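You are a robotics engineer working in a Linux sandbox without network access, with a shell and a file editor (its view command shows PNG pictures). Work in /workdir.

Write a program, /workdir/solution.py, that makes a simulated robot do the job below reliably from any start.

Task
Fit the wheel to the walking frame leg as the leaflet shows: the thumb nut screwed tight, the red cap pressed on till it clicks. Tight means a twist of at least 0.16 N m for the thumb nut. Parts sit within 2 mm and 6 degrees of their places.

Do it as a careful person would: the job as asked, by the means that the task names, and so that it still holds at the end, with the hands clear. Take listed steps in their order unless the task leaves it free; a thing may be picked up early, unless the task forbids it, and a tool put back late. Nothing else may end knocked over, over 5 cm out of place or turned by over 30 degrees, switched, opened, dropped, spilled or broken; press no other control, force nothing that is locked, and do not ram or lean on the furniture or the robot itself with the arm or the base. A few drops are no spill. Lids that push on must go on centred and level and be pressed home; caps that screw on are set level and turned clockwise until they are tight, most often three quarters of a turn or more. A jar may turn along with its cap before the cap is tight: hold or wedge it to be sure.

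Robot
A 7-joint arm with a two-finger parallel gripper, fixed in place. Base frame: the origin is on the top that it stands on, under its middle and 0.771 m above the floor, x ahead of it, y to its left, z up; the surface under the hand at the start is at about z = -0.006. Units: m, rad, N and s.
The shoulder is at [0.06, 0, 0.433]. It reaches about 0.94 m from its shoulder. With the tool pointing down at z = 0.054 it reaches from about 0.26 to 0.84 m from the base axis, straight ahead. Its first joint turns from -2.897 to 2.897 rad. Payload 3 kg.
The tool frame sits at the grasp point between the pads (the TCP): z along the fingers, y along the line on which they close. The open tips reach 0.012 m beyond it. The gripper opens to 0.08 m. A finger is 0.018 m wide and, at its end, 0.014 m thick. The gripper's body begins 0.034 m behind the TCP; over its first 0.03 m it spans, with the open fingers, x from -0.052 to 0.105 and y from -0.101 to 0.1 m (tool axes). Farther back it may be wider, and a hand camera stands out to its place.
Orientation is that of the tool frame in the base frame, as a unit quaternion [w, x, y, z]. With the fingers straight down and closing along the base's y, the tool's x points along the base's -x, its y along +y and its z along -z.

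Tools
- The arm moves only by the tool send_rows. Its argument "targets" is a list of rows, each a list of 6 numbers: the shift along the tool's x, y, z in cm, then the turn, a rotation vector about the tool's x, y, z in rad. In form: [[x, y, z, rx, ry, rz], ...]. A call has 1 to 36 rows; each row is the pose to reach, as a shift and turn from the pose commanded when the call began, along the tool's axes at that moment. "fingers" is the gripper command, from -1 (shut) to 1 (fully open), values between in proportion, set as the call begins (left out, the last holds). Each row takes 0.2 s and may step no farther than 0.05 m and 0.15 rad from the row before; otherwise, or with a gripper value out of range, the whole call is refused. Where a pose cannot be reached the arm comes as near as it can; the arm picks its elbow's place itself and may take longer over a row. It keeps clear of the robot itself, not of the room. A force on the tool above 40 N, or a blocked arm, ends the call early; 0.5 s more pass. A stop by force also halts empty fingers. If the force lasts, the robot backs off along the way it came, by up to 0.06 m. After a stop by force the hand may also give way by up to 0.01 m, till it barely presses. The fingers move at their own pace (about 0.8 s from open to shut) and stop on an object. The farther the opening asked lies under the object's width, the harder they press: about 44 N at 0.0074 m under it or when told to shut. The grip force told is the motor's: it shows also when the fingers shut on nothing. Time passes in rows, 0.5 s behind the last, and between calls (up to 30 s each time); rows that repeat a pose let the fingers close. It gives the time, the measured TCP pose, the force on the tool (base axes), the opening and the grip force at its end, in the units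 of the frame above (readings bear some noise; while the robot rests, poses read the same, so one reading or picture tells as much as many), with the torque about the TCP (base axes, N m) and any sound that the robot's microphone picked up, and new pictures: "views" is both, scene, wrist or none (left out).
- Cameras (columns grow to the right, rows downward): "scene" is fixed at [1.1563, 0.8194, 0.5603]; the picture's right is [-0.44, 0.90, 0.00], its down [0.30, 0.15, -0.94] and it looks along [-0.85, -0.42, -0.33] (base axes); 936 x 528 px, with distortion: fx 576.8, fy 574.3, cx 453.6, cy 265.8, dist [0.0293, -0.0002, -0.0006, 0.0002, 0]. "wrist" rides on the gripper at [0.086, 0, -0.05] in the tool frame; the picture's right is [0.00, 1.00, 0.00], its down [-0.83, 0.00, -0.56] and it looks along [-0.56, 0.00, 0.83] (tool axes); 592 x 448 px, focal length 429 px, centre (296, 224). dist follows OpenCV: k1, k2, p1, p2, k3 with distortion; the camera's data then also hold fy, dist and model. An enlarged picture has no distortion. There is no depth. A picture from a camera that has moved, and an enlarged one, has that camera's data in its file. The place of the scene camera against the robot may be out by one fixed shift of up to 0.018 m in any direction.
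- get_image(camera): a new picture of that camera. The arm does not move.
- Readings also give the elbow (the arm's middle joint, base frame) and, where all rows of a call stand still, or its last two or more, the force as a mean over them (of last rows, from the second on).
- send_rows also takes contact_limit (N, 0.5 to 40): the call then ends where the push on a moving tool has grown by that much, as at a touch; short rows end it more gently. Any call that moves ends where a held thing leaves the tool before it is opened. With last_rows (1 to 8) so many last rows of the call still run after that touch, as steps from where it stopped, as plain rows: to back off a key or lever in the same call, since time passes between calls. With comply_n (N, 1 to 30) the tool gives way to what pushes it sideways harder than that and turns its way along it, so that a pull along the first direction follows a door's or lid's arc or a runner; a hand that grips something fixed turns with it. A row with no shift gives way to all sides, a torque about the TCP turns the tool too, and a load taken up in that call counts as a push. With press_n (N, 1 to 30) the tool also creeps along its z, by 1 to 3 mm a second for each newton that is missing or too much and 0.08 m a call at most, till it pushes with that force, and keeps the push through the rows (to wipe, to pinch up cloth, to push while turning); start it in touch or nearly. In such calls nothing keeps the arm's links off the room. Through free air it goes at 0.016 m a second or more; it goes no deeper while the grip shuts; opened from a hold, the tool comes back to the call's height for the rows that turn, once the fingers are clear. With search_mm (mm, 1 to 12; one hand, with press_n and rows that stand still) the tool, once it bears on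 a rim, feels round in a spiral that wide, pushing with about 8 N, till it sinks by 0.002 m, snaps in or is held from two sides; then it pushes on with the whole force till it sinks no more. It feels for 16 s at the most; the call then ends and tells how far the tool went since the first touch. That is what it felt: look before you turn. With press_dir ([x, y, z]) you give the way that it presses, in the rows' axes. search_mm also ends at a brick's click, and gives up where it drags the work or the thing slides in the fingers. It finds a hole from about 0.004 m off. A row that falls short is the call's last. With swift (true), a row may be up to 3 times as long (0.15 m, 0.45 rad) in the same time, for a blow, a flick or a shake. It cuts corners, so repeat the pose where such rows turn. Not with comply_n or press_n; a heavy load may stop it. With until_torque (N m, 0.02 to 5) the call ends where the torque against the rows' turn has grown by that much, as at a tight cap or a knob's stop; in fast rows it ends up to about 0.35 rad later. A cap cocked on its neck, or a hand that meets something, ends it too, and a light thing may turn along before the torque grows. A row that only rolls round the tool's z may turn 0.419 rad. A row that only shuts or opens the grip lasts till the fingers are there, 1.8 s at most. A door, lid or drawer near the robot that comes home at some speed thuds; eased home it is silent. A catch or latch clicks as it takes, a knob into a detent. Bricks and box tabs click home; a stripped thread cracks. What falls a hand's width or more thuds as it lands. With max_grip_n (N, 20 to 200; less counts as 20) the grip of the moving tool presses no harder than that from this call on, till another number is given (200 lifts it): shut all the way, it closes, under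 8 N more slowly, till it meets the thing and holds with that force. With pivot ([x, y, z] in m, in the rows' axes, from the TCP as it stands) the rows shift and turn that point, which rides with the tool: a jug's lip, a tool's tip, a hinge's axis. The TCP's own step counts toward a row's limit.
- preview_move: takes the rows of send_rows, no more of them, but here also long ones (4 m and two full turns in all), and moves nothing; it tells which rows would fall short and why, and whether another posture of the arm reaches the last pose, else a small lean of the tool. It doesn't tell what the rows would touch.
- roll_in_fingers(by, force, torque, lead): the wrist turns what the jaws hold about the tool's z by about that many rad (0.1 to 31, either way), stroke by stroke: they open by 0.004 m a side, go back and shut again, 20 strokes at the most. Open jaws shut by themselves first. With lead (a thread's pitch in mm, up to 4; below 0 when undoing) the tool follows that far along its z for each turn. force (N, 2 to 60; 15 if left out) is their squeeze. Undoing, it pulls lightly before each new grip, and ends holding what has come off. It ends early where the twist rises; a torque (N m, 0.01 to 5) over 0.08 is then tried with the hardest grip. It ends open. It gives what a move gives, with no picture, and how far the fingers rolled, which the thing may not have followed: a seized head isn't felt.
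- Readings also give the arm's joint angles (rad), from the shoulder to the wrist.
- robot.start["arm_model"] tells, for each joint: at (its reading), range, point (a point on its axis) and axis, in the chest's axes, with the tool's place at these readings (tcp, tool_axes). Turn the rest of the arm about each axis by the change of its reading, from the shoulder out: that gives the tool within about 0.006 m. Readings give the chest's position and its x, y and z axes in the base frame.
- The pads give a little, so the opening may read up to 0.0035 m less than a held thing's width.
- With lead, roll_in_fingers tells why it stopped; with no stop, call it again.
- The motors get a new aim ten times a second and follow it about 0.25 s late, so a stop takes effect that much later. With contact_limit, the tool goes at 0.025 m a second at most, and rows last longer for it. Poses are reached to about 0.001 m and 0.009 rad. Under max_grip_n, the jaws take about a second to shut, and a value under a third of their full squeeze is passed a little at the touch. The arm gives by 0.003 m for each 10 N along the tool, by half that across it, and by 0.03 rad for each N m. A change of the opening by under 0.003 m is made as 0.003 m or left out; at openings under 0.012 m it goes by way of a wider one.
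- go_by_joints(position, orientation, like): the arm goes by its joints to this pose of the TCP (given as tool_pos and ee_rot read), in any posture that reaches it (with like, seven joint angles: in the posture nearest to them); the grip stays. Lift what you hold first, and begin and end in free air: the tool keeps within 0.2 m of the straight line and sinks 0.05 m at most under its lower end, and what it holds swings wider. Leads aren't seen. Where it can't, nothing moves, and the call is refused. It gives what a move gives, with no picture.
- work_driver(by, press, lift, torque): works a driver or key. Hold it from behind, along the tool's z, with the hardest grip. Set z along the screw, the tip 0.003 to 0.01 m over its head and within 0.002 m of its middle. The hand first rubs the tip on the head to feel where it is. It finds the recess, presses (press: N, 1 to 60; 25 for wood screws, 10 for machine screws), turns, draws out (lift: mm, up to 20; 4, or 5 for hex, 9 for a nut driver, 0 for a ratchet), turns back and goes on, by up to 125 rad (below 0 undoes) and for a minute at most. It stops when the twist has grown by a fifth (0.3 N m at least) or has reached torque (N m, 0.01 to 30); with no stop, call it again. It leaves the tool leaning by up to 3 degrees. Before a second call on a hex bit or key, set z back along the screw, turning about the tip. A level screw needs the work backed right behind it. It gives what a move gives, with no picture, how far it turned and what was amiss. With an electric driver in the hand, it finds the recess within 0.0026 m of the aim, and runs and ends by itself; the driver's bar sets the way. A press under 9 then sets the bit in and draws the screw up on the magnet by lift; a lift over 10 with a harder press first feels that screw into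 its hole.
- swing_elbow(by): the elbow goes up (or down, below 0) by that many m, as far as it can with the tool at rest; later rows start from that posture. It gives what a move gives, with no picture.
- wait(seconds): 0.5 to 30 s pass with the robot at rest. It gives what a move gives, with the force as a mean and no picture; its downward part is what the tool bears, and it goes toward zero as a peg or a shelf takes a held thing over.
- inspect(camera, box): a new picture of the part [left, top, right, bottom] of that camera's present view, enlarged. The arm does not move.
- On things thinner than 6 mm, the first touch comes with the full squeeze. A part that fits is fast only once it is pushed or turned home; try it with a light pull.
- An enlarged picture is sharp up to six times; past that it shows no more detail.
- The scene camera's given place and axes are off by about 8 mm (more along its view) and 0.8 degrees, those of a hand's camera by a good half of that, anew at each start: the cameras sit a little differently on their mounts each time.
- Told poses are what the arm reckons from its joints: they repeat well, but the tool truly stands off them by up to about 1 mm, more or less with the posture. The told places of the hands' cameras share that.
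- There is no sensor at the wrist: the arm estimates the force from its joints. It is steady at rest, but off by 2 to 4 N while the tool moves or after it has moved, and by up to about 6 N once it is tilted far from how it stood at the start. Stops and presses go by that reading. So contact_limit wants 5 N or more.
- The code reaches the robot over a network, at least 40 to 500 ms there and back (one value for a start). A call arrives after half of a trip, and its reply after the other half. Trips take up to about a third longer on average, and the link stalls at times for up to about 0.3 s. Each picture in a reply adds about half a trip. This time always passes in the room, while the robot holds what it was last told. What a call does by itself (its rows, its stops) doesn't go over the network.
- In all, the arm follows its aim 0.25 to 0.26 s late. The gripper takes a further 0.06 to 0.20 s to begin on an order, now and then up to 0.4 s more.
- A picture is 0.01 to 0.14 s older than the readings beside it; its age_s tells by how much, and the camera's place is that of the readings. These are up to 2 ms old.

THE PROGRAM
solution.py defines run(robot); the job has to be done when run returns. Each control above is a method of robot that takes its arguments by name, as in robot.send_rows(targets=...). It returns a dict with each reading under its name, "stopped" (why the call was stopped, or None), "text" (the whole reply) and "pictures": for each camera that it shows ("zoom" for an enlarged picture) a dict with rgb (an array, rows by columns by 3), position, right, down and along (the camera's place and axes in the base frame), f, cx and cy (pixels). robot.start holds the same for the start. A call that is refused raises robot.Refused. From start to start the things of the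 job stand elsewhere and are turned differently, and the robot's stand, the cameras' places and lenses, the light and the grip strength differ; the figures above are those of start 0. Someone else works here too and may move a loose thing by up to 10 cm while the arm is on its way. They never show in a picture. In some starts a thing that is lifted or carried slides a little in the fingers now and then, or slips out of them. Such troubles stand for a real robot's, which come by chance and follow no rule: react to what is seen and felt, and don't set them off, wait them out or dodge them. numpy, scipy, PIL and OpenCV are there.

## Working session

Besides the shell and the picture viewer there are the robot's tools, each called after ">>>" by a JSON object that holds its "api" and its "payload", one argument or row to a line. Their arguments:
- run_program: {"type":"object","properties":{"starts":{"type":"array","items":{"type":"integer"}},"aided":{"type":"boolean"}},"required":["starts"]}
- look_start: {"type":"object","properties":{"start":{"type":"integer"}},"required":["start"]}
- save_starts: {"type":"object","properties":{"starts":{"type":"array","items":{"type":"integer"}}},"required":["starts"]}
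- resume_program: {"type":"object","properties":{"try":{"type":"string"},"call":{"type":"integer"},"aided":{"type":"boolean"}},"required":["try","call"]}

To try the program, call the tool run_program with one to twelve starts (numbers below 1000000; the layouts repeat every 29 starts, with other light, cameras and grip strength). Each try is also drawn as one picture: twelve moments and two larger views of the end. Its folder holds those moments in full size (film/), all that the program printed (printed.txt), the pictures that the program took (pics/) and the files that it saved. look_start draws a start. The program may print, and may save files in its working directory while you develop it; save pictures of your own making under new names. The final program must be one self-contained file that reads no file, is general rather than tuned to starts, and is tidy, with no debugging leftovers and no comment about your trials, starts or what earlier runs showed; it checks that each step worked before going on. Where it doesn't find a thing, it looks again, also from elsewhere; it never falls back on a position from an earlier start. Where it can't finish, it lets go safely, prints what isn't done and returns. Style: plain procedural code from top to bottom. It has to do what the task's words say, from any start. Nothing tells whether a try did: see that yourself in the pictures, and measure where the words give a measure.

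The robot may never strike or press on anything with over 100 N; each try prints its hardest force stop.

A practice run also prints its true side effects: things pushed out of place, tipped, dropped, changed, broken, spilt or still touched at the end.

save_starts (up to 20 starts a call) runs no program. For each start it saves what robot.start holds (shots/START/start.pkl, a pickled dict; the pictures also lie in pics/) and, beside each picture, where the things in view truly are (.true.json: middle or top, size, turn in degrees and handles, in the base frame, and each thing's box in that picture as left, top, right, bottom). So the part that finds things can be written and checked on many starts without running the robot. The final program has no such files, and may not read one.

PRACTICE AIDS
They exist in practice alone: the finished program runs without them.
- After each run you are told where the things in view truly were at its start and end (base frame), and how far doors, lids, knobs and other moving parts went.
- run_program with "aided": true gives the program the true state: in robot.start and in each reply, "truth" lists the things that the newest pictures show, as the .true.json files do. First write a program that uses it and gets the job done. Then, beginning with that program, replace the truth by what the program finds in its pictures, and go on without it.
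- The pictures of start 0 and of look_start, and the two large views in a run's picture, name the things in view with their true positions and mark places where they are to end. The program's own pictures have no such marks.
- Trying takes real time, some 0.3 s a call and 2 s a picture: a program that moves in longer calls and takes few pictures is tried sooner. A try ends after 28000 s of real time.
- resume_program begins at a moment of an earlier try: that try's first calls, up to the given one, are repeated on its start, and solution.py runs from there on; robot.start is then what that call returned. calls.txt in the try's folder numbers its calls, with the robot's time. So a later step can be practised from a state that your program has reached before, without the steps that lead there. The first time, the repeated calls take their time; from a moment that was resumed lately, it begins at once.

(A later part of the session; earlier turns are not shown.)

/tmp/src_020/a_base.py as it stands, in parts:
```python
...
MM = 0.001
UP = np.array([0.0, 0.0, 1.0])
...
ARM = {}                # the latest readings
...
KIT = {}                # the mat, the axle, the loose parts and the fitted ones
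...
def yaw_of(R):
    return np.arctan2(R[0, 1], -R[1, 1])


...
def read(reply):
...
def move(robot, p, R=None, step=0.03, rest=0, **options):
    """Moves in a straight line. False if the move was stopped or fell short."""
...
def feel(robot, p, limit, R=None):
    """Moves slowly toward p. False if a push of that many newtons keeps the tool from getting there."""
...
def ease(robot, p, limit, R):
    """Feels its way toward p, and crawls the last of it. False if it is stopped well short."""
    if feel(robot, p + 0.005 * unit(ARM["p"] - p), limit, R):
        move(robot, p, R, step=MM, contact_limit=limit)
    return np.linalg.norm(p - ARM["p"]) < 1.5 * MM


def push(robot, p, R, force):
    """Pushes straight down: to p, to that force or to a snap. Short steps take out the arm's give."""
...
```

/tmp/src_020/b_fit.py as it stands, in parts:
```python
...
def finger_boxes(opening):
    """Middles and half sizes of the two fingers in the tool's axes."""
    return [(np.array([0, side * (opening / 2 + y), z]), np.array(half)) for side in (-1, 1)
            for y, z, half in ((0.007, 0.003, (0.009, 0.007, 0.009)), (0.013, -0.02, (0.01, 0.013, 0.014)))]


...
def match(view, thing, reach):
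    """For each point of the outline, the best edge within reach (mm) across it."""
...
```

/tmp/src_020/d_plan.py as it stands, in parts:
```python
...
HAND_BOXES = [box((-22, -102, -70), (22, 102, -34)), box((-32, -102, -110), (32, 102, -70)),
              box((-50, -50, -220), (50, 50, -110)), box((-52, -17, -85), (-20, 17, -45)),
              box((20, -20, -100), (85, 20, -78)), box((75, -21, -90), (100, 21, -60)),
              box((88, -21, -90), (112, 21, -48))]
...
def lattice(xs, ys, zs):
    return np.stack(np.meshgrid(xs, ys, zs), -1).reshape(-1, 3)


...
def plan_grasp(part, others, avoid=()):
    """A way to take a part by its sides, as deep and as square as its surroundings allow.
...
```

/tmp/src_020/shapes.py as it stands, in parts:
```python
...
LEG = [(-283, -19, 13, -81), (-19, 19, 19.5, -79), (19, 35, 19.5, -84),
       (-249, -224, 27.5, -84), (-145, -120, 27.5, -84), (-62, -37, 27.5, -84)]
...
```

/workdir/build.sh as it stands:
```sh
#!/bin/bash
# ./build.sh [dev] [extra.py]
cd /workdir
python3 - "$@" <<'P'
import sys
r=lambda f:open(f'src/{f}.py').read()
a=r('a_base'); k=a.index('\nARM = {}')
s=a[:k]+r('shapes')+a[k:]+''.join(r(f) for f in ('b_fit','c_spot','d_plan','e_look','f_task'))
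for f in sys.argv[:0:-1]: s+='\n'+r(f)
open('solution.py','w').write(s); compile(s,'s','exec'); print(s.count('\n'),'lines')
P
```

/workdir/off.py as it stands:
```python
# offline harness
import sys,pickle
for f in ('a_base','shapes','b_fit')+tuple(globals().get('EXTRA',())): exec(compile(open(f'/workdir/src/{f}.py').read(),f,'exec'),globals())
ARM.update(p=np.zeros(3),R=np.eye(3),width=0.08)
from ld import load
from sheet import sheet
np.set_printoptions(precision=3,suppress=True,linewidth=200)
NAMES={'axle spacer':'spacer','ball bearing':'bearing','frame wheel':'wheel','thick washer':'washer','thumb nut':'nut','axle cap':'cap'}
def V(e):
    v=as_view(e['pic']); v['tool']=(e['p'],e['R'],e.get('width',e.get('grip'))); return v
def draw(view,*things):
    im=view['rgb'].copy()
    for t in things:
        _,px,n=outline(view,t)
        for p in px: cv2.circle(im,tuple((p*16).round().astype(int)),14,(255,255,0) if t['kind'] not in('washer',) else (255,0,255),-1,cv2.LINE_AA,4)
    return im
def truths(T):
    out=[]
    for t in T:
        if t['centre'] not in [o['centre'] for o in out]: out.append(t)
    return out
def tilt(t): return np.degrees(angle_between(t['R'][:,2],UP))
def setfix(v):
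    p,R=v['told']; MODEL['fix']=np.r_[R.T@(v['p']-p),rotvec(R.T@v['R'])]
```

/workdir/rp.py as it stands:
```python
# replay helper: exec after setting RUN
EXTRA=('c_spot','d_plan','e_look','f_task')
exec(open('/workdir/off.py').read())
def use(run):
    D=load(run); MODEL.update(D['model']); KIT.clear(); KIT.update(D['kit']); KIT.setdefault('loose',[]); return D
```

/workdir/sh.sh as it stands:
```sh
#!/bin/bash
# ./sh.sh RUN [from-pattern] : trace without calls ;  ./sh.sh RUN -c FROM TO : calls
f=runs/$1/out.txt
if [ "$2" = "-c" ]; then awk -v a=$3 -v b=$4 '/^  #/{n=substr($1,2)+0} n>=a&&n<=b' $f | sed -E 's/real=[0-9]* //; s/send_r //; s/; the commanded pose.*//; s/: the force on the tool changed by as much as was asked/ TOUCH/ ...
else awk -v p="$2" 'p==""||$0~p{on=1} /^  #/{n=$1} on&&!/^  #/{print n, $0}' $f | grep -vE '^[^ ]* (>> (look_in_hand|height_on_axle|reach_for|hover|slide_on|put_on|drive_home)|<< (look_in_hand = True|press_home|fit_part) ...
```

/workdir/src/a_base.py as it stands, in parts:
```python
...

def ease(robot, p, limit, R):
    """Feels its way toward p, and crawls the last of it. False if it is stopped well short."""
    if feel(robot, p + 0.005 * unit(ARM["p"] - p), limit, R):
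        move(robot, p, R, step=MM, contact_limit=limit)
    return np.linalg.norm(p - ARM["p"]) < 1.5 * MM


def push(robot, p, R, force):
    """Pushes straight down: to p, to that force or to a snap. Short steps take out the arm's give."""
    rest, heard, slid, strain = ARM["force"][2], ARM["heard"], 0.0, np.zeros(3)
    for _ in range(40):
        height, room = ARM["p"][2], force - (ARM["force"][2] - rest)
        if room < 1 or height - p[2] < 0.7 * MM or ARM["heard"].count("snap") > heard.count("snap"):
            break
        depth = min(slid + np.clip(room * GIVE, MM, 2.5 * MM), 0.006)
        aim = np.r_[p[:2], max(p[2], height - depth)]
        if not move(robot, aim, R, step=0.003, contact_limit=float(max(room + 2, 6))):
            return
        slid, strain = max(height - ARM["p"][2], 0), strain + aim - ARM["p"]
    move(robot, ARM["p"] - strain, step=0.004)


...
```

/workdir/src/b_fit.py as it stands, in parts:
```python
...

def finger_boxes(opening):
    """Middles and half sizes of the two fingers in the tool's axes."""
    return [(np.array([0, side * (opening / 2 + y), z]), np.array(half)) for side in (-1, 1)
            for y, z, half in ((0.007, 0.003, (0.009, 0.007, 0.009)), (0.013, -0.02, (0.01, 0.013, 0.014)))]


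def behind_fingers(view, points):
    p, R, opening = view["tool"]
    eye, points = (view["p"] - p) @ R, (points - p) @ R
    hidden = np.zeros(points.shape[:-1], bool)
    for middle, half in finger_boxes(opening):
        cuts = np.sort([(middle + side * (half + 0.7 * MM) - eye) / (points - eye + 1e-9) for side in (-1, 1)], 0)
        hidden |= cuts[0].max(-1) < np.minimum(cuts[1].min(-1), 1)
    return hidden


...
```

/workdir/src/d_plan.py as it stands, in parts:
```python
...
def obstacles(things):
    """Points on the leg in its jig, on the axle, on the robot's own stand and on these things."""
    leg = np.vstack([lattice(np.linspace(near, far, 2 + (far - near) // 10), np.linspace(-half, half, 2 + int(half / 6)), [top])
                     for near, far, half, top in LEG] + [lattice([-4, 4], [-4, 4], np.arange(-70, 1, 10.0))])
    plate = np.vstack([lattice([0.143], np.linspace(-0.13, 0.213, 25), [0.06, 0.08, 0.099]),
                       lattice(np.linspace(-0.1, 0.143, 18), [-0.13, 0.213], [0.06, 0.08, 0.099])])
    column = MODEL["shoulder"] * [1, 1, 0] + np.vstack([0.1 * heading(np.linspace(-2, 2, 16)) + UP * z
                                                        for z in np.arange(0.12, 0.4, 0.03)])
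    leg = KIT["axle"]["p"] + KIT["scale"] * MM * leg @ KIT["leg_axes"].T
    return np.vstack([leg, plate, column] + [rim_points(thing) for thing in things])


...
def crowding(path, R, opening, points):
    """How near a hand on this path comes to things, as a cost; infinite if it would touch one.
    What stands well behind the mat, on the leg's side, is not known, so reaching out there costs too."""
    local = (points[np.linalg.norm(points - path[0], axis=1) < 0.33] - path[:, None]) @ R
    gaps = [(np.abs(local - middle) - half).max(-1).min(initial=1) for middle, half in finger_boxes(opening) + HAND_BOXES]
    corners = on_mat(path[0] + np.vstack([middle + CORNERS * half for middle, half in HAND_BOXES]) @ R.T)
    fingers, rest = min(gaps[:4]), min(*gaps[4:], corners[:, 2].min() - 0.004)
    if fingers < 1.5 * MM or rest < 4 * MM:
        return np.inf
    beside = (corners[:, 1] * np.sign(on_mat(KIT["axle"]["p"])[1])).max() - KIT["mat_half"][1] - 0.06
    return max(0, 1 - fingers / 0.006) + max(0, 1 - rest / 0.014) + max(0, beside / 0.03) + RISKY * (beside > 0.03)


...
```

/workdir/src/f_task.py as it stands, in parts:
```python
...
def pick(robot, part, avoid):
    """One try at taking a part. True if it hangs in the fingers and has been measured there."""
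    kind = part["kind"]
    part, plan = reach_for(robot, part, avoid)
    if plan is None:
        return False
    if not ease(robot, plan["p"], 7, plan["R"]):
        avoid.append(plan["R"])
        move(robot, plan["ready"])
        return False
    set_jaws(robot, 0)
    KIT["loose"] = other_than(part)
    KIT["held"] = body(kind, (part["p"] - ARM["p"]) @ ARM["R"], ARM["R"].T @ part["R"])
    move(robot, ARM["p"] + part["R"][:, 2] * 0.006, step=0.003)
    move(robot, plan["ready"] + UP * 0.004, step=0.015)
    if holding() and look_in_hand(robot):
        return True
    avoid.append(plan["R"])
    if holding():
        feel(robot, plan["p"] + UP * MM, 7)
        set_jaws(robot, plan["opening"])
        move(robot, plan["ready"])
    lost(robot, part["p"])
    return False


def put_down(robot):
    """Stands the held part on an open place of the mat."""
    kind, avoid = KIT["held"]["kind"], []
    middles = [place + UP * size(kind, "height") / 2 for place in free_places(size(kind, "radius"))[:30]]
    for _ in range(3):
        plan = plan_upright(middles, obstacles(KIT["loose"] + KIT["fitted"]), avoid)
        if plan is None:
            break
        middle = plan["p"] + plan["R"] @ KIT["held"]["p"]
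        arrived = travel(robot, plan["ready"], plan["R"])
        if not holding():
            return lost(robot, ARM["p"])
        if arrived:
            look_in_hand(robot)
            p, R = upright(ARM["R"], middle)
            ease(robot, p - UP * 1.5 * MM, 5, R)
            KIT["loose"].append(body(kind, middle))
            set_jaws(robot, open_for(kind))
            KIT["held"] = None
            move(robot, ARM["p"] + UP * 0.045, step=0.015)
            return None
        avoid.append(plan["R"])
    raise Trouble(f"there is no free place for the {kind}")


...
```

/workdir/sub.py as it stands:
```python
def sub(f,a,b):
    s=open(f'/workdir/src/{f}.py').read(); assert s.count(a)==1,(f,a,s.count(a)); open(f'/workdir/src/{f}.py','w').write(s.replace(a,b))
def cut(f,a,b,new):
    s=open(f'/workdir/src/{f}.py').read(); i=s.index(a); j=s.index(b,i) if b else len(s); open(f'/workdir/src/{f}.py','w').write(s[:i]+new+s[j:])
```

```bash
cd /workdir && ./sh.sh 020_start44 -c 172 245 | cut -c1-250
```

```text
  #172 picture 51 close_picture<height_on_axle<drive_home<fit_part
FIT pic 51 height_on_axle<drive_home<fit_part wheel sup 0.88 p [0.2788 0.4047 0.0588] tilt 0.1 d [0.4, 0.2, -25.7] err [0.8, 0.7, -1.2] truetilt 0 cpu 0.2
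<< height_on_axle = 1.889e-06
<< drive_home = True
<< fit_part = None
>> fit_part bearing -33.6 7
>> pick <bearing [0.1822 0.1668 0.0025]> .
>> reach_for <bearing [0.1822 0.1668 0.0025]> .
  #173 set_jaws<reach_for<pick<fit_part t=252.7 [0.2847, 0.4107, 0.1796] F [0.4, 0.3, -0.5] Mz 0.16 w 0.0343 {'fingers': -0.134} 
  #174 go_by_ sweep<travel<reach_for<pick t=257.5 [0.2869, 0.2801, 0.1631] F [0.8, 0.0, 0.1] Mz -0.01 w 0.0343 {} 
  #175 move<travel<reach_for<pick t=259.8 [0.1944, 0.1674, 0.0562] F [0.9, 0.3, 0.3] Mz 0.15 w 0.0343 {} 
  #176 picture 52 close_picture<reach_for<pick<fit_part
FIT pic 52 fit_lying<reach_for<pick bearing sup 0.81 p [0.1823 0.1669 0.0025] tilt 0.3 d [0.0, 0.1, 0.0] err [0.3, -0.1, -0.5] truetilt 0 cpu 0.2
<< reach_for = <bearing [0.1823 0.1669 0.0025]> <plan cost 1.67 p [0.1818 0.1669 0.0135] yaw 0 lean -17>
  #177 move<feel<ease<pick t=263.3 [0.185, 0.1661, 0.0213] F [0.0, 0.3, -0.1] Mz 0.01 w 0.0343 {'lim': 7} out of reach, approached as far as the arm can: row 10 (row 10: the arm would meet the robot's body; short by 
  #178 move<feel<ease<pick t=264.3 [0.1851, 0.166, 0.0215] F [0.0, 0.4, 0.1] Mz 0.0 w 0.0343 {'lim': 7} out of reach, approached as far as the arm can: row 1 (row 1: the arm would meet the robot's body; short by 0.
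  #179 move<pick<fit_part t=265.5 [0.1949, 0.1668, 0.0564] F [0.1, 0.2, -1.0] Mz -0.02 w 0.0343 {} 
<< pick = False
>> pick <bearing [0.1823 0.1669 0.0025]> .
>> reach_for <bearing [0.1823 0.1669 0.0025]> .
  #180 move<travel<reach_for<pick t=271.2 [0.2866, 0.2807, 0.1634] F [-0.7, 0.7, -1.2] Mz 0.09 w 0.0343 {} 
  #181 go_by_ sweep<travel<reach_for<pick t=276.0 [0.2878, 0.2799, 0.1629] F [0.0, -1.4, -0.2] Mz -0.04 w 0.0343 {} 
  #182 move<sweep<travel<reach_for t=277.0 [0.2909, 0.2763, 0.1633] F [-1.4, -0.2, -0.3] Mz -0.12 w 0.0343 {} 
  #183 move<travel<reach_for<pick t=279.0 [0.2088, 0.1773, 0.0505] F [0.3, -0.4, 0.9] Mz -0.09 w 0.0343 {} 
  #184 picture 53 close_picture<reach_for<pick<fit_part
FIT pic 53 fit_lying<reach_for<pick bearing sup 0.89 p [0.1821 0.1673 0.0024] tilt 1.4 d [-0.1, 0.5, -0.1] err [0.1, 0.3, -0.6] truetilt 0 cpu 0.2
<< reach_for = <bearing [0.1821 0.1673 0.0024]> <plan cost 2.50 p [0.1846 0.1683 0.0142] yaw -157 lean 35>
  #185 move<feel<ease<pick t=282.6 [0.1874, 0.1699, 0.0187] F [0.3, -1.2, -1.3] Mz -0.07 w 0.0343 {'lim': 7} 
  #186 move<ease<pick<fit_part t=284.6 [0.185, 0.1687, 0.0147] F [-0.7, -0.3, -0.5] Mz 0.01 w 0.0343 {'lim': 7} 
  #187 set_jaws<pick<fit_part t=286.0 [0.1849, 0.1676, 0.0148] F [-0.1, -1.4, -1.1] Mz 0.05 w 0.0242 {'fingers': -1.0} 
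  #188 move<pick<fit_part t=287.2 [0.1851, 0.1678, 0.0201] F [-1.6, -0.5, -0.4] Mz 0.12 w 0.0242 {} 
  #189 move<pick<fit_part t=288.6 [0.2075, 0.1787, 0.0554] F [-1.7, -1.8, -1.5] Mz 0.0 w 0.0248 {} 
>> look_in_hand
  #190 picture 54 close_picture<look_in_hand<pick<fit_part
FIT pic 54 look_in_hand<pick<fit_part bearing sup 0.84 p [0.2045 0.1778 0.0428] tilt 0.1 d [-0.2, -0.6, -0.1] err [-0.5, 0.8, -0.2] truetilt 0 cpu 0.1
<< look_in_hand = True
   held [-4.5401  0.3013 12.1295] axis [ 0.563  -0.0003 -0.8264]
<< pick = True
>> put_down
  #191 move<travel<put_down<fit_part t=290.8 [0.2585, 0.2079, 0.0547] F [-1.3, -1.7, -1.5] Mz -0.12 w 0.0242 {} 
>> look_in_hand
  #192 picture 55 close_picture<look_in_hand<put_down<fit_part
FIT pic 55 look_in_hand<put_down<fit_part bearing sup 0.84 p [0.2553 0.2076 0.0424] tilt 0.3 d [0.0, -0.1, 0.2] err [0.3, 0.6, -0.6] truetilt 0 cpu 0.1
<< look_in_hand = True
   held [-4.412   0.1586 11.9302] axis [ 0.5663  0.0032 -0.8242]
  #193 move<feel<ease<put_down t=294.2 [0.2583, 0.2082, 0.0177] F [-0.1, -0.6, 0.1] Mz -0.16 w 0.0242 {'lim': 5} 
  #194 move<ease<put_down<fit_part t=296.2 [0.2583, 0.2079, 0.0149] F [-0.1, -0.4, 1.0] Mz 0.02 w 0.0242 {'lim': 5} stopped in row 5 TOUCH
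  #195 set_jaws<put_down<fit_part t=297.6 [0.2582, 0.2079, 0.0149] F [-0.4, -0.4, 0.4] Mz 0.02 w 0.0352 {'fingers': -0.134} 
  #196 move<put_down<fit_part t=299.1 [0.2579, 0.2079, 0.0598] F [0.1, 0.4, -0.8] Mz 0.07 w 0.0352 {} 
<< put_down = None
>> pick <bearing [0.2549 0.2078 0.0024]> .
>> reach_for <bearing [0.2549 0.2078 0.0024]> .
  #197 move<travel<reach_for<pick t=300.9 [0.3084, 0.2609, 0.1641] F [-0.1, -0.7, -0.7] Mz -0.1 w 0.0352 {} 
  #198 move<sweep<travel<reach_for t=302.0 [0.2877, 0.2804, 0.1626] F [-0.3, -0.7, -2.3] Mz 0.03 w 0.0352 {} 
  #199 go_by_ sweep<travel<reach_for<pick t=303.9 [0.2881, 0.2811, 0.1631] F [-0.1, 0.1, -0.6] Mz 0.14 w 0.0352 {} 
  #200 move<sweep<travel<reach_for t=304.9 [0.3063, 0.2623, 0.1636] F [0.6, 0.3, 0.4] Mz 0.07 w 0.0352 {} 
  #201 move<travel<reach_for<pick t=306.7 [0.2551, 0.2069, 0.0563] F [0.2, 1.8, 0.8] Mz 0.05 w 0.0352 {} 
  #202 picture 56 close_picture<reach_for<pick<fit_part
FIT pic 56 fit_lying<reach_for<pick bearing sup 0.83 p [0.2549 0.2075 0.0022] tilt 0.2 d [-0.0, -0.3, -0.2] err [-0.1, 0.5, -0.8] truetilt 0 cpu 0.2
<< reach_for = <bearing [0.2549 0.2075 0.0022]> <plan cost 0.06 p [0.2549 0.2075 0.0111] yaw -135 lean 0>
  #203 move<feel<ease<pick t=310.5 [0.2549, 0.2075, 0.0161] F [0.4, 1.0, 1.1] Mz 0.04 w 0.0352 {'lim': 7} 
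  #204 move<ease<pick<fit_part t=312.3 [0.2553, 0.2077, 0.0118] F [1.3, 0.6, 0.9] Mz 0.05 w 0.0352 {'lim': 7} 
  #205 set_jaws<pick<fit_part t=313.9 [0.2553, 0.2077, 0.0118] F [1.4, 0.7, 0.9] Mz 0.05 w 0.0242 {'fingers': -1.0} 
  #206 move<pick<fit_part t=315.2 [0.255, 0.2076, 0.017] F [0.8, 0.7, -1.1] Mz 0.01 w 0.0242 {} 
  #207 move<pick<fit_part t=316.5 [0.2547, 0.2075, 0.06] F [-0.2, -0.6, -1.5] Mz -0.12 w 0.0 {} stopped in row 3: the held thing left the tool
>> lost .
>> search .
  #208 move<travel<go_and_see<search t=318.5 [0.2684, 0.2599, 0.212] F [-1.9, -0.8, -2.1] Mz 0.06 w 0.0 {} 
  #209 set_jaws<search<lost<pick t=320.3 [0.2687, 0.2601, 0.2117] F [-2.3, -0.4, -2.0] Mz -0.13 w 0.0798 {'fingers': 1.0} 
  #210 picture 57 wide_picture<scan<search<lost
  #211 picture 58 close_picture<scan<search<lost
FIT pic 58 fit_lying<scan<search bearing sup 0.85 p [0.255  0.2065 0.0022] tilt 0.9 d [0.1, 0.0, 0.2] err [0.0, -0.5, -0.8] truetilt 0 cpu 0.2
<< search = None
<< lost = None
<< pick = False
>> pick <bearing [0.255  0.2065 0.0022]> .
>> reach_for <bearing [0.255  0.2065 0.0022]> .
  #212 set_jaws<reach_for<pick<fit_part t=323.6 [0.2687, 0.2601, 0.2117] F [-2.5, -0.4, -2.1] Mz -0.12 w 0.0343 {'fingers': -0.134} 
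  #213 move<travel<reach_for<pick t=324.6 [0.2849, 0.2808, 0.2107] F [-1.1, -1.3, -1.3] Mz -0.05 w 0.0343 {} 
  #214 go_by_ sweep<travel<reach_for<pick t=328.0 [0.288, 0.2811, 0.164] F [0.4, 0.9, 1.3] Mz 0.25 w 0.0343 {} 
  #215 move<sweep<travel<reach_for t=329.0 [0.308, 0.2618, 0.1628] F [-0.2, 0.3, -0.1] Mz -0.06 w 0.0343 {} 
  #216 move<travel<reach_for<pick t=330.8 [0.2543, 0.2059, 0.0563] F [0.0, 0.8, 0.1] Mz -0.04 w 0.0343 {} 
  #217 picture 59 close_picture<reach_for<pick<fit_part
FIT pic 59 fit_lying<reach_for<pick bearing sup 0.87 p [0.2553 0.2063 0.0023] tilt 0.1 d [0.3, -0.1, 0.1] err [0.3, -0.7, -0.7] truetilt 0 cpu 0.2
<< reach_for = <bearing [0.2553 0.2063 0.0023]> <plan cost 0.15 p [0.2553 0.2063 0.0114] yaw -30 lean 0>
  #218 move<feel<ease<pick t=334.3 [0.2552, 0.2058, 0.0164] F [0.7, -1.1, 1.3] Mz 0.11 w 0.0343 {'lim': 7} 
  #219 move<ease<pick<fit_part t=336.3 [0.2554, 0.2068, 0.0114] F [0.0, 1.3, 1.0] Mz 0.12 w 0.0343 {'lim': 7} 
  #220 set_jaws<pick<fit_part t=337.7 [0.2554, 0.2068, 0.0113] F [0.0, 1.4, 0.9] Mz 0.12 w 0.0246 {'fingers': -1.0} 
  #221 move<pick<fit_part t=339.2 [0.2553, 0.2064, 0.0175] F [0.8, 0.7, -1.0] Mz 0.0 w 0.0246 {} 
  #222 move<pick<fit_part t=340.7 [0.2552, 0.2065, 0.0604] F [0.5, -0.2, -0.3] Mz 0.07 w 0.0 {} stopped in row 3: the held thing left the tool
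>> lost .
>> search .
  #223 move<travel<go_and_see<search t=342.5 [0.3072, 0.2614, 0.1638] F [0.0, -0.1, -1.4] Mz 0.05 w 0.0 {} 
  #224 move<sweep<travel<go_and_see t=343.5 [0.2879, 0.2806, 0.1632] F [1.5, 0.8, 0.4] Mz 0.14 w 0.0 {} 
  #225 go_by_ sweep<travel<go_and_see<search t=346.9 [0.2853, 0.2809, 0.2113] F [-1.3, -0.8, -1.3] Mz 0.04 w 0.0 {} 
  #226 move<travel<go_and_see<search t=347.9 [0.2682, 0.2604, 0.2113] F [-2.3, -1.2, 0.0] Mz 0.03 w 0.0 {} 
  #227 set_jaws<search<lost<pick t=349.7 [0.2682, 0.2595, 0.2111] F [-0.7, -0.7, -0.9] Mz -0.04 w 0.0796 {'fingers': 1.0} 
  #228 picture 60 wide_picture<scan<search<lost
  #229 picture 61 close_picture<scan<search<lost
FIT pic 61 fit_lying<scan<search bearing sup 0.86 p [0.2545 0.2054 0.0021] tilt 1.0 d [-0.0, 0.6, 0.1] err [0.5, 0.4, -0.9] truetilt 0 cpu 0.2
<< search = None
<< lost = None
<< pick = False
>> pick <bearing [0.2545 0.2054 0.0021]> .
>> reach_for <bearing [0.2545 0.2054 0.0021]> .
  #230 set_jaws<reach_for<pick<fit_part t=352.9 [0.2681, 0.2595, 0.2111] F [-0.8, -0.7, -0.9] Mz -0.03 w 0.035 {'fingers': -0.134} 
  #231 move<travel<reach_for<pick t=353.9 [0.2854, 0.2815, 0.2112] F [-1.7, -1.1, -1.3] Mz -0.04 w 0.035 {} 
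  #232 go_by_ sweep<travel<reach_for<pick t=356.7 [0.2882, 0.2803, 0.1638] F [-0.9, 1.3, 0.8] Mz 0.09 w 0.035 {} 
  #233 move<sweep<travel<reach_for t=357.9 [0.3074, 0.2618, 0.1629] F [0.0, 0.8, 0.1] Mz -0.09 w 0.035 {} 
  #234 move<travel<reach_for<pick t=359.7 [0.2548, 0.2053, 0.0565] F [1.1, 1.5, 1.2] Mz 0.22 w 0.035 {} 
  #235 picture 62 close_picture<reach_for<pick<fit_part
FIT pic 62 fit_lying<reach_for<pick bearing sup 0.84 p [0.2545 0.2055 0.0024] tilt 0.1 d [0.1, 0.1, 0.3] err [0.5, 0.5, -0.6] truetilt 0 cpu 0.2
<< reach_for = <bearing [0.2545 0.2055 0.0024]> <plan cost 0.21 p [0.2545 0.2055 0.0116] yaw 150 lean 0>
  #236 move<feel<ease<pick t=363.1 [0.254, 0.206, 0.0162] F [0.1, 1.4, 0.4] Mz 0.13 w 0.035 {'lim': 7} 
  #237 move<ease<pick<fit_part t=364.9 [0.2547, 0.205, 0.0123] F [1.0, 0.3, 1.5] Mz 0.15 w 0.035 {'lim': 7} 
  #238 set_jaws<pick<fit_part t=366.6 [0.2547, 0.205, 0.0123] F [1.0, 0.3, 1.6] Mz 0.14 w 0.0244 {'fingers': -1.0} 
  #239 move<pick<fit_part t=367.8 [0.2547, 0.2049, 0.0171] F [1.4, -0.2, -0.6] Mz -0.01 w 0.0244 {} 
  #240 move<pick<fit_part t=369.2 [0.2543, 0.2057, 0.0615] F [0.7, 1.1, -0.1] Mz 0.04 w 0.0244 {} 
>> look_in_hand
  #241 picture 63 close_picture<look_in_hand<pick<fit_part
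FIT pic 63 look_in_hand<pick<fit_part bearing sup 0.86 p [0.2545 0.206  0.0515] tilt 0.2 d [0.3, -0.2, -0.1] err [0.5, 0.0, -0.5] truetilt 0 cpu 0.1
<< look_in_hand = True
   held [-0.0159  0.3254 10.03  ] axis [ 0.0053  0.005  -1.    ]
<< pick = True
>> put_on_axle bearing -33.6 7
>> hover .
  #242 move<travel<look_at_axle<hover t=371.6 [0.3078, 0.2619, 0.1637] F [1.1, -0.1, 0.0] Mz 0.07 w 0.0244 {} 
  #243 move<sweep<travel<look_at_axle t=373.4 [0.2861, 0.4001, 0.1801] F [1.3, -0.2, 1.3] Mz 0.25 w 0.0244 {} 
  #244 picture 64 close_picture<look_at_axle<hover<put_on_axle
FIT pic 64 fit_axle<look_at_axle<hover axle sup 0.86 p [0.2788 0.4043 0.1103] tilt 0.1 d [0.4, -0.2, 0.0] err [-0.0, 0.5, 0.3] truetilt 0 cpu 0.0
  #245 move<hover<put_on_axle<fit_part t=375.9 [0.2787, 0.4035, 0.1286] F [0.6, 0.5, 2.6] Mz 0.14 w 0.0244 {} 
>> look_in_hand
```

```bash
cd /workdir && ./sh.sh 020_start38 -c 150 196 q | grep '^  #' | grep -v picture | cut -c1-220; grep -h "left the tool" runs/0{13,14,15,16,19,20}*/out.txt /dev/null -H | sed -E 's/real=.*w [0-9.]* / /' | cut -c1-170
```

```text
  #150 set_jaws<reach_for<pick<clear_way_for_wheel t=208.1 [0.1801, 0.7059, 0.2706] F [1.1, -0.2, 0.6] Mz 0.06 q [1.32, 0.94, 0.13, 0.99, -0.08, 1.51, 0.12] w 0.0277 {'fingers': -0.295} 
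  #151 go_by_ sweep<travel<reach_for<pick t=213.3 [0.1191, 0.5809, 0.1627] F [1.7, -1.7, -0.5] Mz 0.13 q [1.4, 0.73, 0.06, 1.67, 0.02, 1.19, -3.0] w 0.0277 {} 
  #152 move<travel<reach_for<pick t=214.9 [0.1181, 0.5817, 0.056] F [3.0, -1.0, 0.9] Mz 0.04 q [1.4, 0.96, 0.06, 1.57, 0.01, 1.06, -3.02] w 0.0277 {} 
  #154 move<settle<reach_for<pick t=216.7 [0.1193, 0.5795, 0.0558] F [1.8, -0.8, 0.4] Mz -0.1 q [1.4, 0.96, 0.06, 1.58, 0.01, 1.05, -3.02] w 0.0277 {} 
  #155 move<feel<ease<pick t=219.5 [0.1151, 0.5635, 0.0208] F [1.2, 0.2, 2.5] Mz -0.05 q [1.39, 1.0, 0.07, 1.61, 0.0, 0.98, -3.01] w 0.0277 {'lim': 7} 
  #156 move<ease<pick<clear_way_for_wheel t=221.5 [0.1145, 0.5636, 0.0172] F [1.8, 4.1, 2.6] Mz 0.16 q [1.41, 1.01, 0.05, 1.61, 0.02, 0.97, -3.02] w 0.0277 {'lim': 7} 
  #157 move<pick<clear_way_for_wheel<fit_part t=222.7 [0.1183, 0.577, 0.0547] F [2.4, -1.6, -0.2] Mz 0.0 q [1.4, 0.95, 0.06, 1.59, 0.01, 1.05, -3.01] w 0.0277 {} 
  #158 move<travel<reach_for<pick t=232.6 [0.1182, 0.5769, 0.163] F [1.2, -2.2, 1.3] Mz -0.28 q [1.39, 0.72, 0.08, 1.68, 0.01, 1.18, -3.0] w 0.0277 {} 
  #159 go_by_ sweep<travel<reach_for<pick t=238.2 [0.1368, 0.5878, 0.1626] F [2.9, -0.3, 0.0] Mz -0.17 q [1.17, 0.95, 0.23, 1.34, 0.16, 1.55, 0.44] w 0.0277 {} 
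  #160 move<travel<reach_for<pick t=239.8 [0.138, 0.5876, 0.0489] F [1.7, 0.9, -0.3] Mz -0.18 q [1.19, 1.2, 0.21, 1.19, 0.13, 1.45, 0.41] w 0.0277 {} 
  #162 move<travel<reach_for<pick t=245.7 [0.1382, 0.5878, 0.1616] F [3.2, -2.1, -1.4] Mz -0.1 q [1.16, 0.95, 0.24, 1.35, 0.14, 1.54, 0.45] w 0.0277 {} 
  #163 go_by_ sweep<travel<reach_for<pick t=251.3 [0.1234, 0.5779, 0.1627] F [3.2, -1.1, 1.0] Mz -0.17 q [1.29, 0.71, 0.15, 1.73, 0.07, 1.12, -2.99] w 0.0277 {} 
  #164 move<travel<reach_for<pick t=252.9 [0.1233, 0.5778, 0.0557] F [2.2, -2.0, 0.6] Mz -0.13 q [1.3, 0.94, 0.14, 1.63, 0.05, 0.99, -3.0] w 0.0277 {} 
  #166 move<travel<reach_for<pick t=258.4 [0.124, 0.5773, 0.1631] F [2.1, -1.4, -1.3] Mz -0.06 q [1.28, 0.71, 0.16, 1.73, 0.06, 1.12, -2.99] w 0.0277 {} 
  #167 go_by_ sweep<travel<reach_for<pick t=264.1 [0.1379, 0.5877, 0.1624] F [1.4, -0.1, 1.6] Mz -0.03 q [1.17, 0.95, 0.22, 1.35, 0.17, 1.54, 0.43] w 0.0277 {} 
  #168 move<travel<reach_for<pick t=265.6 [0.1382, 0.5873, 0.0487] F [0.7, -1.6, 2.3] Mz 0.0 q [1.19, 1.19, 0.2, 1.2, 0.13, 1.44, 0.4] w 0.0277 {} 
  #170 move<settle<reach_for<pick t=267.4 [0.1361, 0.5887, 0.0487] F [2.3, -2.7, -0.4] Mz -0.2 q [1.19, 1.2, 0.21, 1.2, 0.14, 1.45, 0.41] w 0.0277 {} 
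  #171 move<feel<ease<pick t=270.2 [0.1213, 0.5683, 0.0199] F [3.5, 2.1, -0.4] Mz 0.06 q [1.2, 1.19, 0.21, 1.3, 0.14, 1.34, 0.4] w 0.0277 {'lim': 7} 
  #172 move<ease<pick<clear_way_for_wheel t=272.0 [0.1206, 0.5665, 0.0191] F [4.3, -3.0, 0.8] Mz -0.11 q [1.2, 1.19, 0.21, 1.31, 0.14, 1.34, 0.4] w 0.0281 {'lim': 7} stopped in row 5 TOUCH
  #173 move<pick<clear_way_for_wheel<fit_part t=273.2 [0.1362, 0.5887, 0.049] F [2.2, -1.4, -1.1] Mz -0.05 q [1.19, 1.2, 0.21, 1.2, 0.13, 1.44, 0.41] w 0.0277 {} 
  #174 move<travel<reach_for<pick t=283.9 [0.1358, 0.5903, 0.163] F [0.9, -1.7, -1.0] Mz -0.29 q [1.16, 0.96, 0.24, 1.33, 0.15, 1.55, 0.45] w 0.0277 {} 
  #175 go_by_ sweep<travel<reach_for<pick t=289.4 [0.1259, 0.5765, 0.1628] F [0.6, -0.8, 0.4] Mz -0.06 q [1.27, 0.7, 0.16, 1.74, 0.1, 1.1, -2.94] w 0.0277 {} 
  #176 move<travel<reach_for<pick t=291.0 [0.1259, 0.5773, 0.0563] F [2.1, 0.1, 0.1] Mz -0.24 q [1.28, 0.93, 0.14, 1.65, 0.09, 0.96, -2.96] w 0.0277 {} 
  #178 move<reach_for<pick<clear_way_for_wheel t=296.5 [0.1231, 0.5789, 0.0565] F [0.5, -2.0, 0.3] Mz -0.01 q [1.33, 0.95, 0.11, 1.59, 0.04, 1.04, -2.89] w 0.0277 {} 
  #180 move<feel<ease<pick t=299.9 [0.1157, 0.5634, 0.0202] F [2.6, 0.4, 0.6] Mz -0.15 q [1.33, 1.0, 0.12, 1.62, 0.03, 0.96, -2.89] w 0.0277 {'lim': 7} 
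  #181 move<ease<pick<clear_way_for_wheel t=301.7 [0.1141, 0.5622, 0.0164] F [2.8, -0.6, 2.2] Mz -0.09 q [1.33, 1.01, 0.12, 1.62, 0.03, 0.95, -2.89] w 0.0277 {'lim': 7} 
  #182 set_jaws<pick<clear_way_for_wheel<fit_part t=303.1 [0.1186, 0.5614, 0.0163] F [9.1, -4.5, 0.1] Mz 0.18 q [1.32, 1.01, 0.12, 1.62, 0.02, 0.96, -2.89] w 0.0184 {'fingers': -1.0} 
  #183 move<pick<clear_way_for_wheel<fit_part t=304.5 [0.1187, 0.5608, 0.0206] F [8.7, -2.5, -4.3] Mz -0.08 q [1.34, 1.0, 0.1, 1.63, 0.05, 0.96, -2.91] w 0.0184 {} 
  #184 move<pick<clear_way_for_wheel<fit_part t=305.9 [0.1195, 0.58, 0.0617] F [1.9, -0.8, 0.1] Mz -0.07 q [1.33, 0.94, 0.12, 1.6, 0.04, 1.05, -2.89] w 0.018 {} 
  #186 move<travel<put_down<clear_way_for_wheel t=308.4 [0.2216, 0.5345, 0.0539] F [2.1, -1.7, -0.3] Mz -0.09 q [1.22, 0.84, 0.04, 1.82, 0.09, 0.8, -2.84] w 0.0184 {} 
  #188 move<feel<ease<put_down t=311.7 [0.2238, 0.5385, 0.0186] F [1.3, -0.2, 0.1] Mz -0.1 q [1.19, 0.98, 0.05, 1.67, 0.12, 0.91, -2.89] w 0.018 {'lim': 5} 
  #189 move<ease<put_down<clear_way_for_wheel t=313.6 [0.2247, 0.5384, 0.0162] F [0.7, -2.3, 1.4] Mz -0.02 q [1.19, 0.99, 0.05, 1.66, 0.11, 0.91, -2.88] w 0.018 {'lim': 5} stopped in row 5 TOUCH
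  #190 set_jaws<put_down<clear_way_for_wheel<fit_part t=315.0 [0.2246, 0.5384, 0.0162] F [0.6, -2.3, 1.0] Mz -0.02 q [1.19, 0.99, 0.05, 1.66, 0.11, 0.91, -2.88] w 0.0281 {'fingers': -0.295} 
  #191 move<put_down<clear_way_for_wheel<fit_part t=316.4 [0.2247, 0.538, 0.061] F [2.9, -1.3, -0.8] Mz -0.06 q [1.18, 0.88, 0.06, 1.72, 0.1, 0.96, -2.87] w 0.0281 {} 
  #192 set_jaws<reach_for<pick<fit_part t=318.5 [0.2246, 0.5383, 0.061] F [3.1, -1.1, -0.7] Mz -0.05 q [1.18, 0.88, 0.06, 1.72, 0.1, 0.96, -2.87] w 0.0482 {'fingers': 0.198} 
  #193 move<travel<reach_for<pick t=320.1 [0.2241, 0.5377, 0.1631] F [3.0, -1.9, 0.2] Mz -0.18 q [1.17, 0.66, 0.07, 1.81, 0.1, 1.09, -2.85] w 0.0482 {} 
  #194 move<sweep<travel<reach_for t=321.1 [0.1982, 0.5458, 0.1628] F [1.9, -1.2, 1.1] Mz -0.02 q [1.2, 0.66, 0.09, 1.81, 0.1, 1.09, -2.81] w 0.0482 {} 
  #195 go_by_ sweep<travel<reach_for<pick t=323.5 [0.2075, 0.7455, 0.1623] F [2.1, -2.1, -0.6] Mz 0.01 q [1.37, 1.02, 0.01, 1.17, -0.01, 0.95, -1.76] w 0.0482 {} 
  #196 move<travel<reach_for<pick t=324.9 [0.2094, 0.7567, 0.0798] F [2.8, -0.2, 0.7] Mz 0.09 q [1.36, 1.26, 0.02, 0.96, -0.03, 0.92, -1.75] w 0.0482 {} 
runs/014_start7/out.txt:  #61 send_r move<pick<fit_part t=71.1  {} stopped in row 3: the held thing left the tool; the commanded pose is now the measured one
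runs/014_start7/out.txt:  #149 send_r move<pick<fit_part t=174.1  {} stopped in row 3: the held thing left the tool; the commanded pose is now the measured one
runs/015_start13/out.txt:  #165 send_r move<travel<look_at_axle<hover t=227.6  {} heard: thud / stopped in row 3: the held thing left the tool; the commanded pose is now 
runs/016_start19/out.txt:  #164 send_r move<pick<fit_part t=224.3  {} stopped in row 3: the held thing left the tool; the commanded pose is now the measured one
runs/016_start19/out.txt:  #190 send_r move<pick<fit_part t=259.2  {} stopped in row 3: the held thing left the tool; the commanded pose is now the measured one
runs/019_start12/out.txt:  #190 send_r move<pick<fit_part t=239.1  {} stopped in row 3: the held thing left the tool; the commanded pose is now the measured one
runs/019_start12/out.txt:  #264 send_r move<pick<fit_part t=382.2  {} stopped in row 3: the held thing left the tool; the commanded pose is now the measured one
runs/019_start32/out.txt:  #300 send_r move<pick<fit_part t=355.4  {} stopped in row 3: the held thing left the tool; the commanded pose is now the measured one
runs/019_start35/out.txt:  #180 send_r move<travel<hover<put_on_axle t=224.2  {} stopped in row 3: the held thing left the tool; the commanded pose is now the measured on
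runs/019_start35/out.txt:  #209 go_by_ sweep<travel<hover<put_on_axle t=262.4  {} stopped: the held thing left the tool; the commanded pose is now the measured one
runs/019_start35/out.txt:  #294 send_r move<travel<put_down<fit_part t=371.3  {} heard: thud / stops so far: 1, the hardest at 42 N / stopped in row 3: the held thing lef
runs/020_start39/out.txt:  #178 send_r move<pick<clear_way_for_wheel<fit_part t=232.5  {} stopped in row 3: the held thing left the tool; the commanded pose is now the me
runs/020_start44/out.txt:  #207 send_r move<pick<fit_part t=316.5  {} stopped in row 3: the held thing left the tool; the commanded pose is now the measured one
runs/020_start44/out.txt:  #222 send_r move<pick<fit_part t=340.7  {} stopped in row 3: the held thing left the tool; the commanded pose is now the measured one
```

```bash
cd /workdir && cat > /tmp/t.py <<'E'
import glob,re,numpy as np,collections,ast
S=collections.defaultdict(list)
for f in sorted(glob.glob('runs/0[12][069]*/out.txt')):
    if '/010' in f: continue
    per=[]
    for l in open(f):
        m=re.match(r'FIT pic \d+ (fit_lying<reach|fit_axle<look|look_in_hand<pick|height_on)\S* (\w+) sup ([\d.]+).* err (\[.*?\])',l)
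        if m and float(m[3])>.55:
            e=np.array(ast.literal_eval(m[4]))
            if abs(e).max()<5:
                S[m[1],m[2]].append(e)
                if 'lying' in m[1]: per.append(e[2])
    print(f[5:16],np.round(np.mean(per),2) if per else None,end='; ')
print()
for k in sorted(S):
    a=np.array(S[k]); print(k,len(a),a.mean(0).round(2),a.std(0).round(2),a[:,2].min(),a[:,2].max())
E
python3 /tmp/t.py; grep -h "move<ease<pick" runs/020*/out.txt | grep -c .;  grep -h "move<ease<pick" runs/020*/out.txt | grep -c stopped
```

```text
016_start12 0.8; 016_start15 -0.26; 016_start16 -0.78; 016_start17 -1.02; 016_start18 -0.1; 016_start19 -0.27; 016_start29 -0.87; 016_start30 -0.62; 019_start12 0.89; 019_start18 -0.86; 019_start31 -0.96; 019_start32 -1.17; 019_start33 0.05; 019_start34 -0.94; 019_start35 -0.35; 019_start36 -0.73; 020_start35 -0.69; 020_start37 -0.31; 020_start38 -0.34; 020_start39 -0.46; 020_start40 -0.51; 020_start41 0.08; 020_start42 -0.65; 020_start44 -0.63; 
('fit_axle<look', 'axle') 422 [-0.09  0.21  0.11] [0.68 0.79 0.59] -0.7 1.6
('fit_axle<look', 'cap') 22 [ 0.02  0.03 -0.33] [0.47 0.58 0.5 ] -1.2 0.8
('fit_lying<reach', 'bearing') 102 [0.06 0.16 0.01] [0.55 0.5  0.7 ] -1.7 1.5
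('fit_lying<reach', 'cap') 60 [-0.1   0.51 -0.87] [0.84 0.98 0.71] -2.3 0.4
('fit_lying<reach', 'nut') 40 [ 0.08  0.16 -0.15] [0.52 0.66 0.57] -1.0 1.5
('fit_lying<reach', 'spacer') 46 [ 0.27  0.18 -0.6 ] [0.83 0.76 0.63] -1.6 1.4
('fit_lying<reach', 'washer') 24 [-0.07  0.25 -0.38] [0.69 0.63 0.55] -1.3 1.1
('fit_lying<reach', 'wheel') 32 [ 0.23  0.43 -0.64] [0.86 1.01 0.66] -2.1 0.6
('height_on', 'bearing') 93 [0.07 0.02 0.14] [0.46 0.59 0.62] -1.3 1.7
('height_on', 'cap') 22 [ 0.02  0.02 -0.35] [0.47 0.58 0.46] -1.1 0.8
('height_on', 'nut') 45 [-0.01  0.09 -0.  ] [0.49 0.44 0.6 ] -1.0 1.9
('height_on', 'spacer') 22 [-0.1   0.14  0.03] [0.54 0.71 1.  ] -2.2 1.7
('height_on', 'washer') 22 [ 0.16  0.05 -0.16] [0.46 0.5  0.37] -0.8 0.5
('height_on', 'wheel') 23 [ 0.15  0.22 -0.91] [0.48 0.67 0.61] -1.8 0.6
('look_in_hand<pick', 'bearing') 57 [ 0.07 -0.02 -0.33] [0.52 0.54 0.52] -1.3 1.5
('look_in_hand<pick', 'cap') 34 [-0.01  0.56 -0.55] [1.07 1.27 0.77] -1.6 1.5
('look_in_hand<pick', 'nut') 35 [-0.03  0.07 -0.26] [0.65 0.6  0.62] -1.3 0.9
('look_in_hand<pick', 'spacer') 26 [ 0.1   0.16 -0.3 ] [0.9  0.74 0.57] -1.7 1.4
('look_in_hand<pick', 'washer') 22 [-0.07  0.08 -0.34] [0.78 0.6  0.59] -1.7 0.9
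('look_in_hand<pick', 'wheel') 25 [ 0.03  0.43 -0.46] [0.92 0.79 0.66] -1.6 0.9
74
4
```

```bash
cd /workdir && cat > /tmp/ed.py <<'E'
exec(open('/workdir/sub.py').read())
cut('a_base','def ease(robot','def push(robot','''def ease(robot, p, R, back, limit):
    """Feels its way to p from the side that back points to, and crawls the last of it. False at a touch."""
    return feel(robot, p + 0.005 * back, limit, R) and move(robot, p, R, step=MM, contact_limit=limit)


''')
sub('f_task','''    if not ease(robot, plan["p"], 7, plan["R"]):''','''    back = -plan["R"][:, 2]
    if not any(ease(robot, plan["p"] + back * short, plan["R"], back, 7) for short in (0, 1.2 * MM)):''')
sub('f_task','''ease(robot, p - UP * 1.5 * MM, 5, R)''','''ease(robot, p - UP * 1.5 * MM, R, UP, 5)''')
cut('b_fit','def finger_boxes','def behind_fingers','''def finger_boxes(opening, stroke=0.0):
    """Middles and half sizes of the two fingers in the tool's axes, with room for each to close by a stroke."""
    return [(np.array([0, side * ((opening - stroke) / 2 + y), z]), np.array([x, y + stroke / 2, half_length]))
            for side in (-1, 1) for x, y, z, half_length in ((0.009, 0.007, 0.003, 0.009), (0.01, 0.013, -0.02, 0.014))]


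''')
sub('d_plan','''    gaps = [(np.abs(local - middle) - half).max(-1).min(initial=1) for middle, half in finger_boxes(opening) + HAND_BOXES]''',
'''    boxes = finger_boxes(opening, 0.004) + HAND_BOXES
    gaps = [(np.abs(local - middle) - half).max(-1).min(initial=1) for middle, half in boxes]''')
sub('d_plan','''    leg = np.vstack([lattice(np.linspace(near, far, 2 + (far - near) // 10), np.linspace(-half, half, 2 + int(half / 6)), [top])
                     for near, far, half, top in LEG] + [lattice([-4, 4], [-4, 4], np.arange(-70, 1, 10.0))])
''','''    leg = [lattice([-4, 4], [-4, 4], np.arange(-70, 1, 10.0))]
    for near, far, half, top in LEG:
        along, across = np.linspace(near, far, 2 + (far - near) // 10), np.linspace(-half, half, 2 + int(half / 6))
        leg += [lattice(along, across, [top]), lattice([near, far], across, [-100]), lattice(along, [-half, half], [-100])]
''')
sub('d_plan','''MM * leg @ KIT''','''MM * np.vstack(leg) @ KIT''')
E
python3 /tmp/ed.py && ./build.sh dev && cat > t_plan.py <<'E'
exec(open('/workdir/rp.py').read())
import glob,os,sys,time
for r in sorted(glob.glob('/workdir/runs/'+sys.argv[1])):
    D=use(os.path.basename(r)); out=[]
    for P in D['plans']:
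        if 'reach' not in P['who'] or P['avoid']: continue
        ARM.update(P['arm']); t=time.process_time()
        n=plan_grasp(P['part'],P['others'],P['avoid']); o=P['result']; t=time.process_time()-t
        f=lambda p:'None' if p is None else f"{p['cost']:.1f}/{np.degrees(np.arcsin(p['R'][2,0])):.0f}/{np.degrees(yaw_of(p['R'])):.0f}"
        if f(n)!=f(o) or t>5 or n['cost']>2: out.append(f"{P['part']['kind']} {f(o)}->{f(n)} ({t:.0f}s)")
    print(os.path.basename(r),'; '.join(out))
E
timeout 570 python3 t_plan.py '020*'
```

```text
1470 lines
020_start35 
020_start37 
020_start38 cap 1.4/-26/75->1.8/43/-135 (3s)
020_start39 
020_start40 spacer 0.7/0/-165->0.8/0/-165 (1s)
020_start41 bearing 2.8/-26/0->2.8/-26/0 (4s)
020_start42 
020_start44 
```

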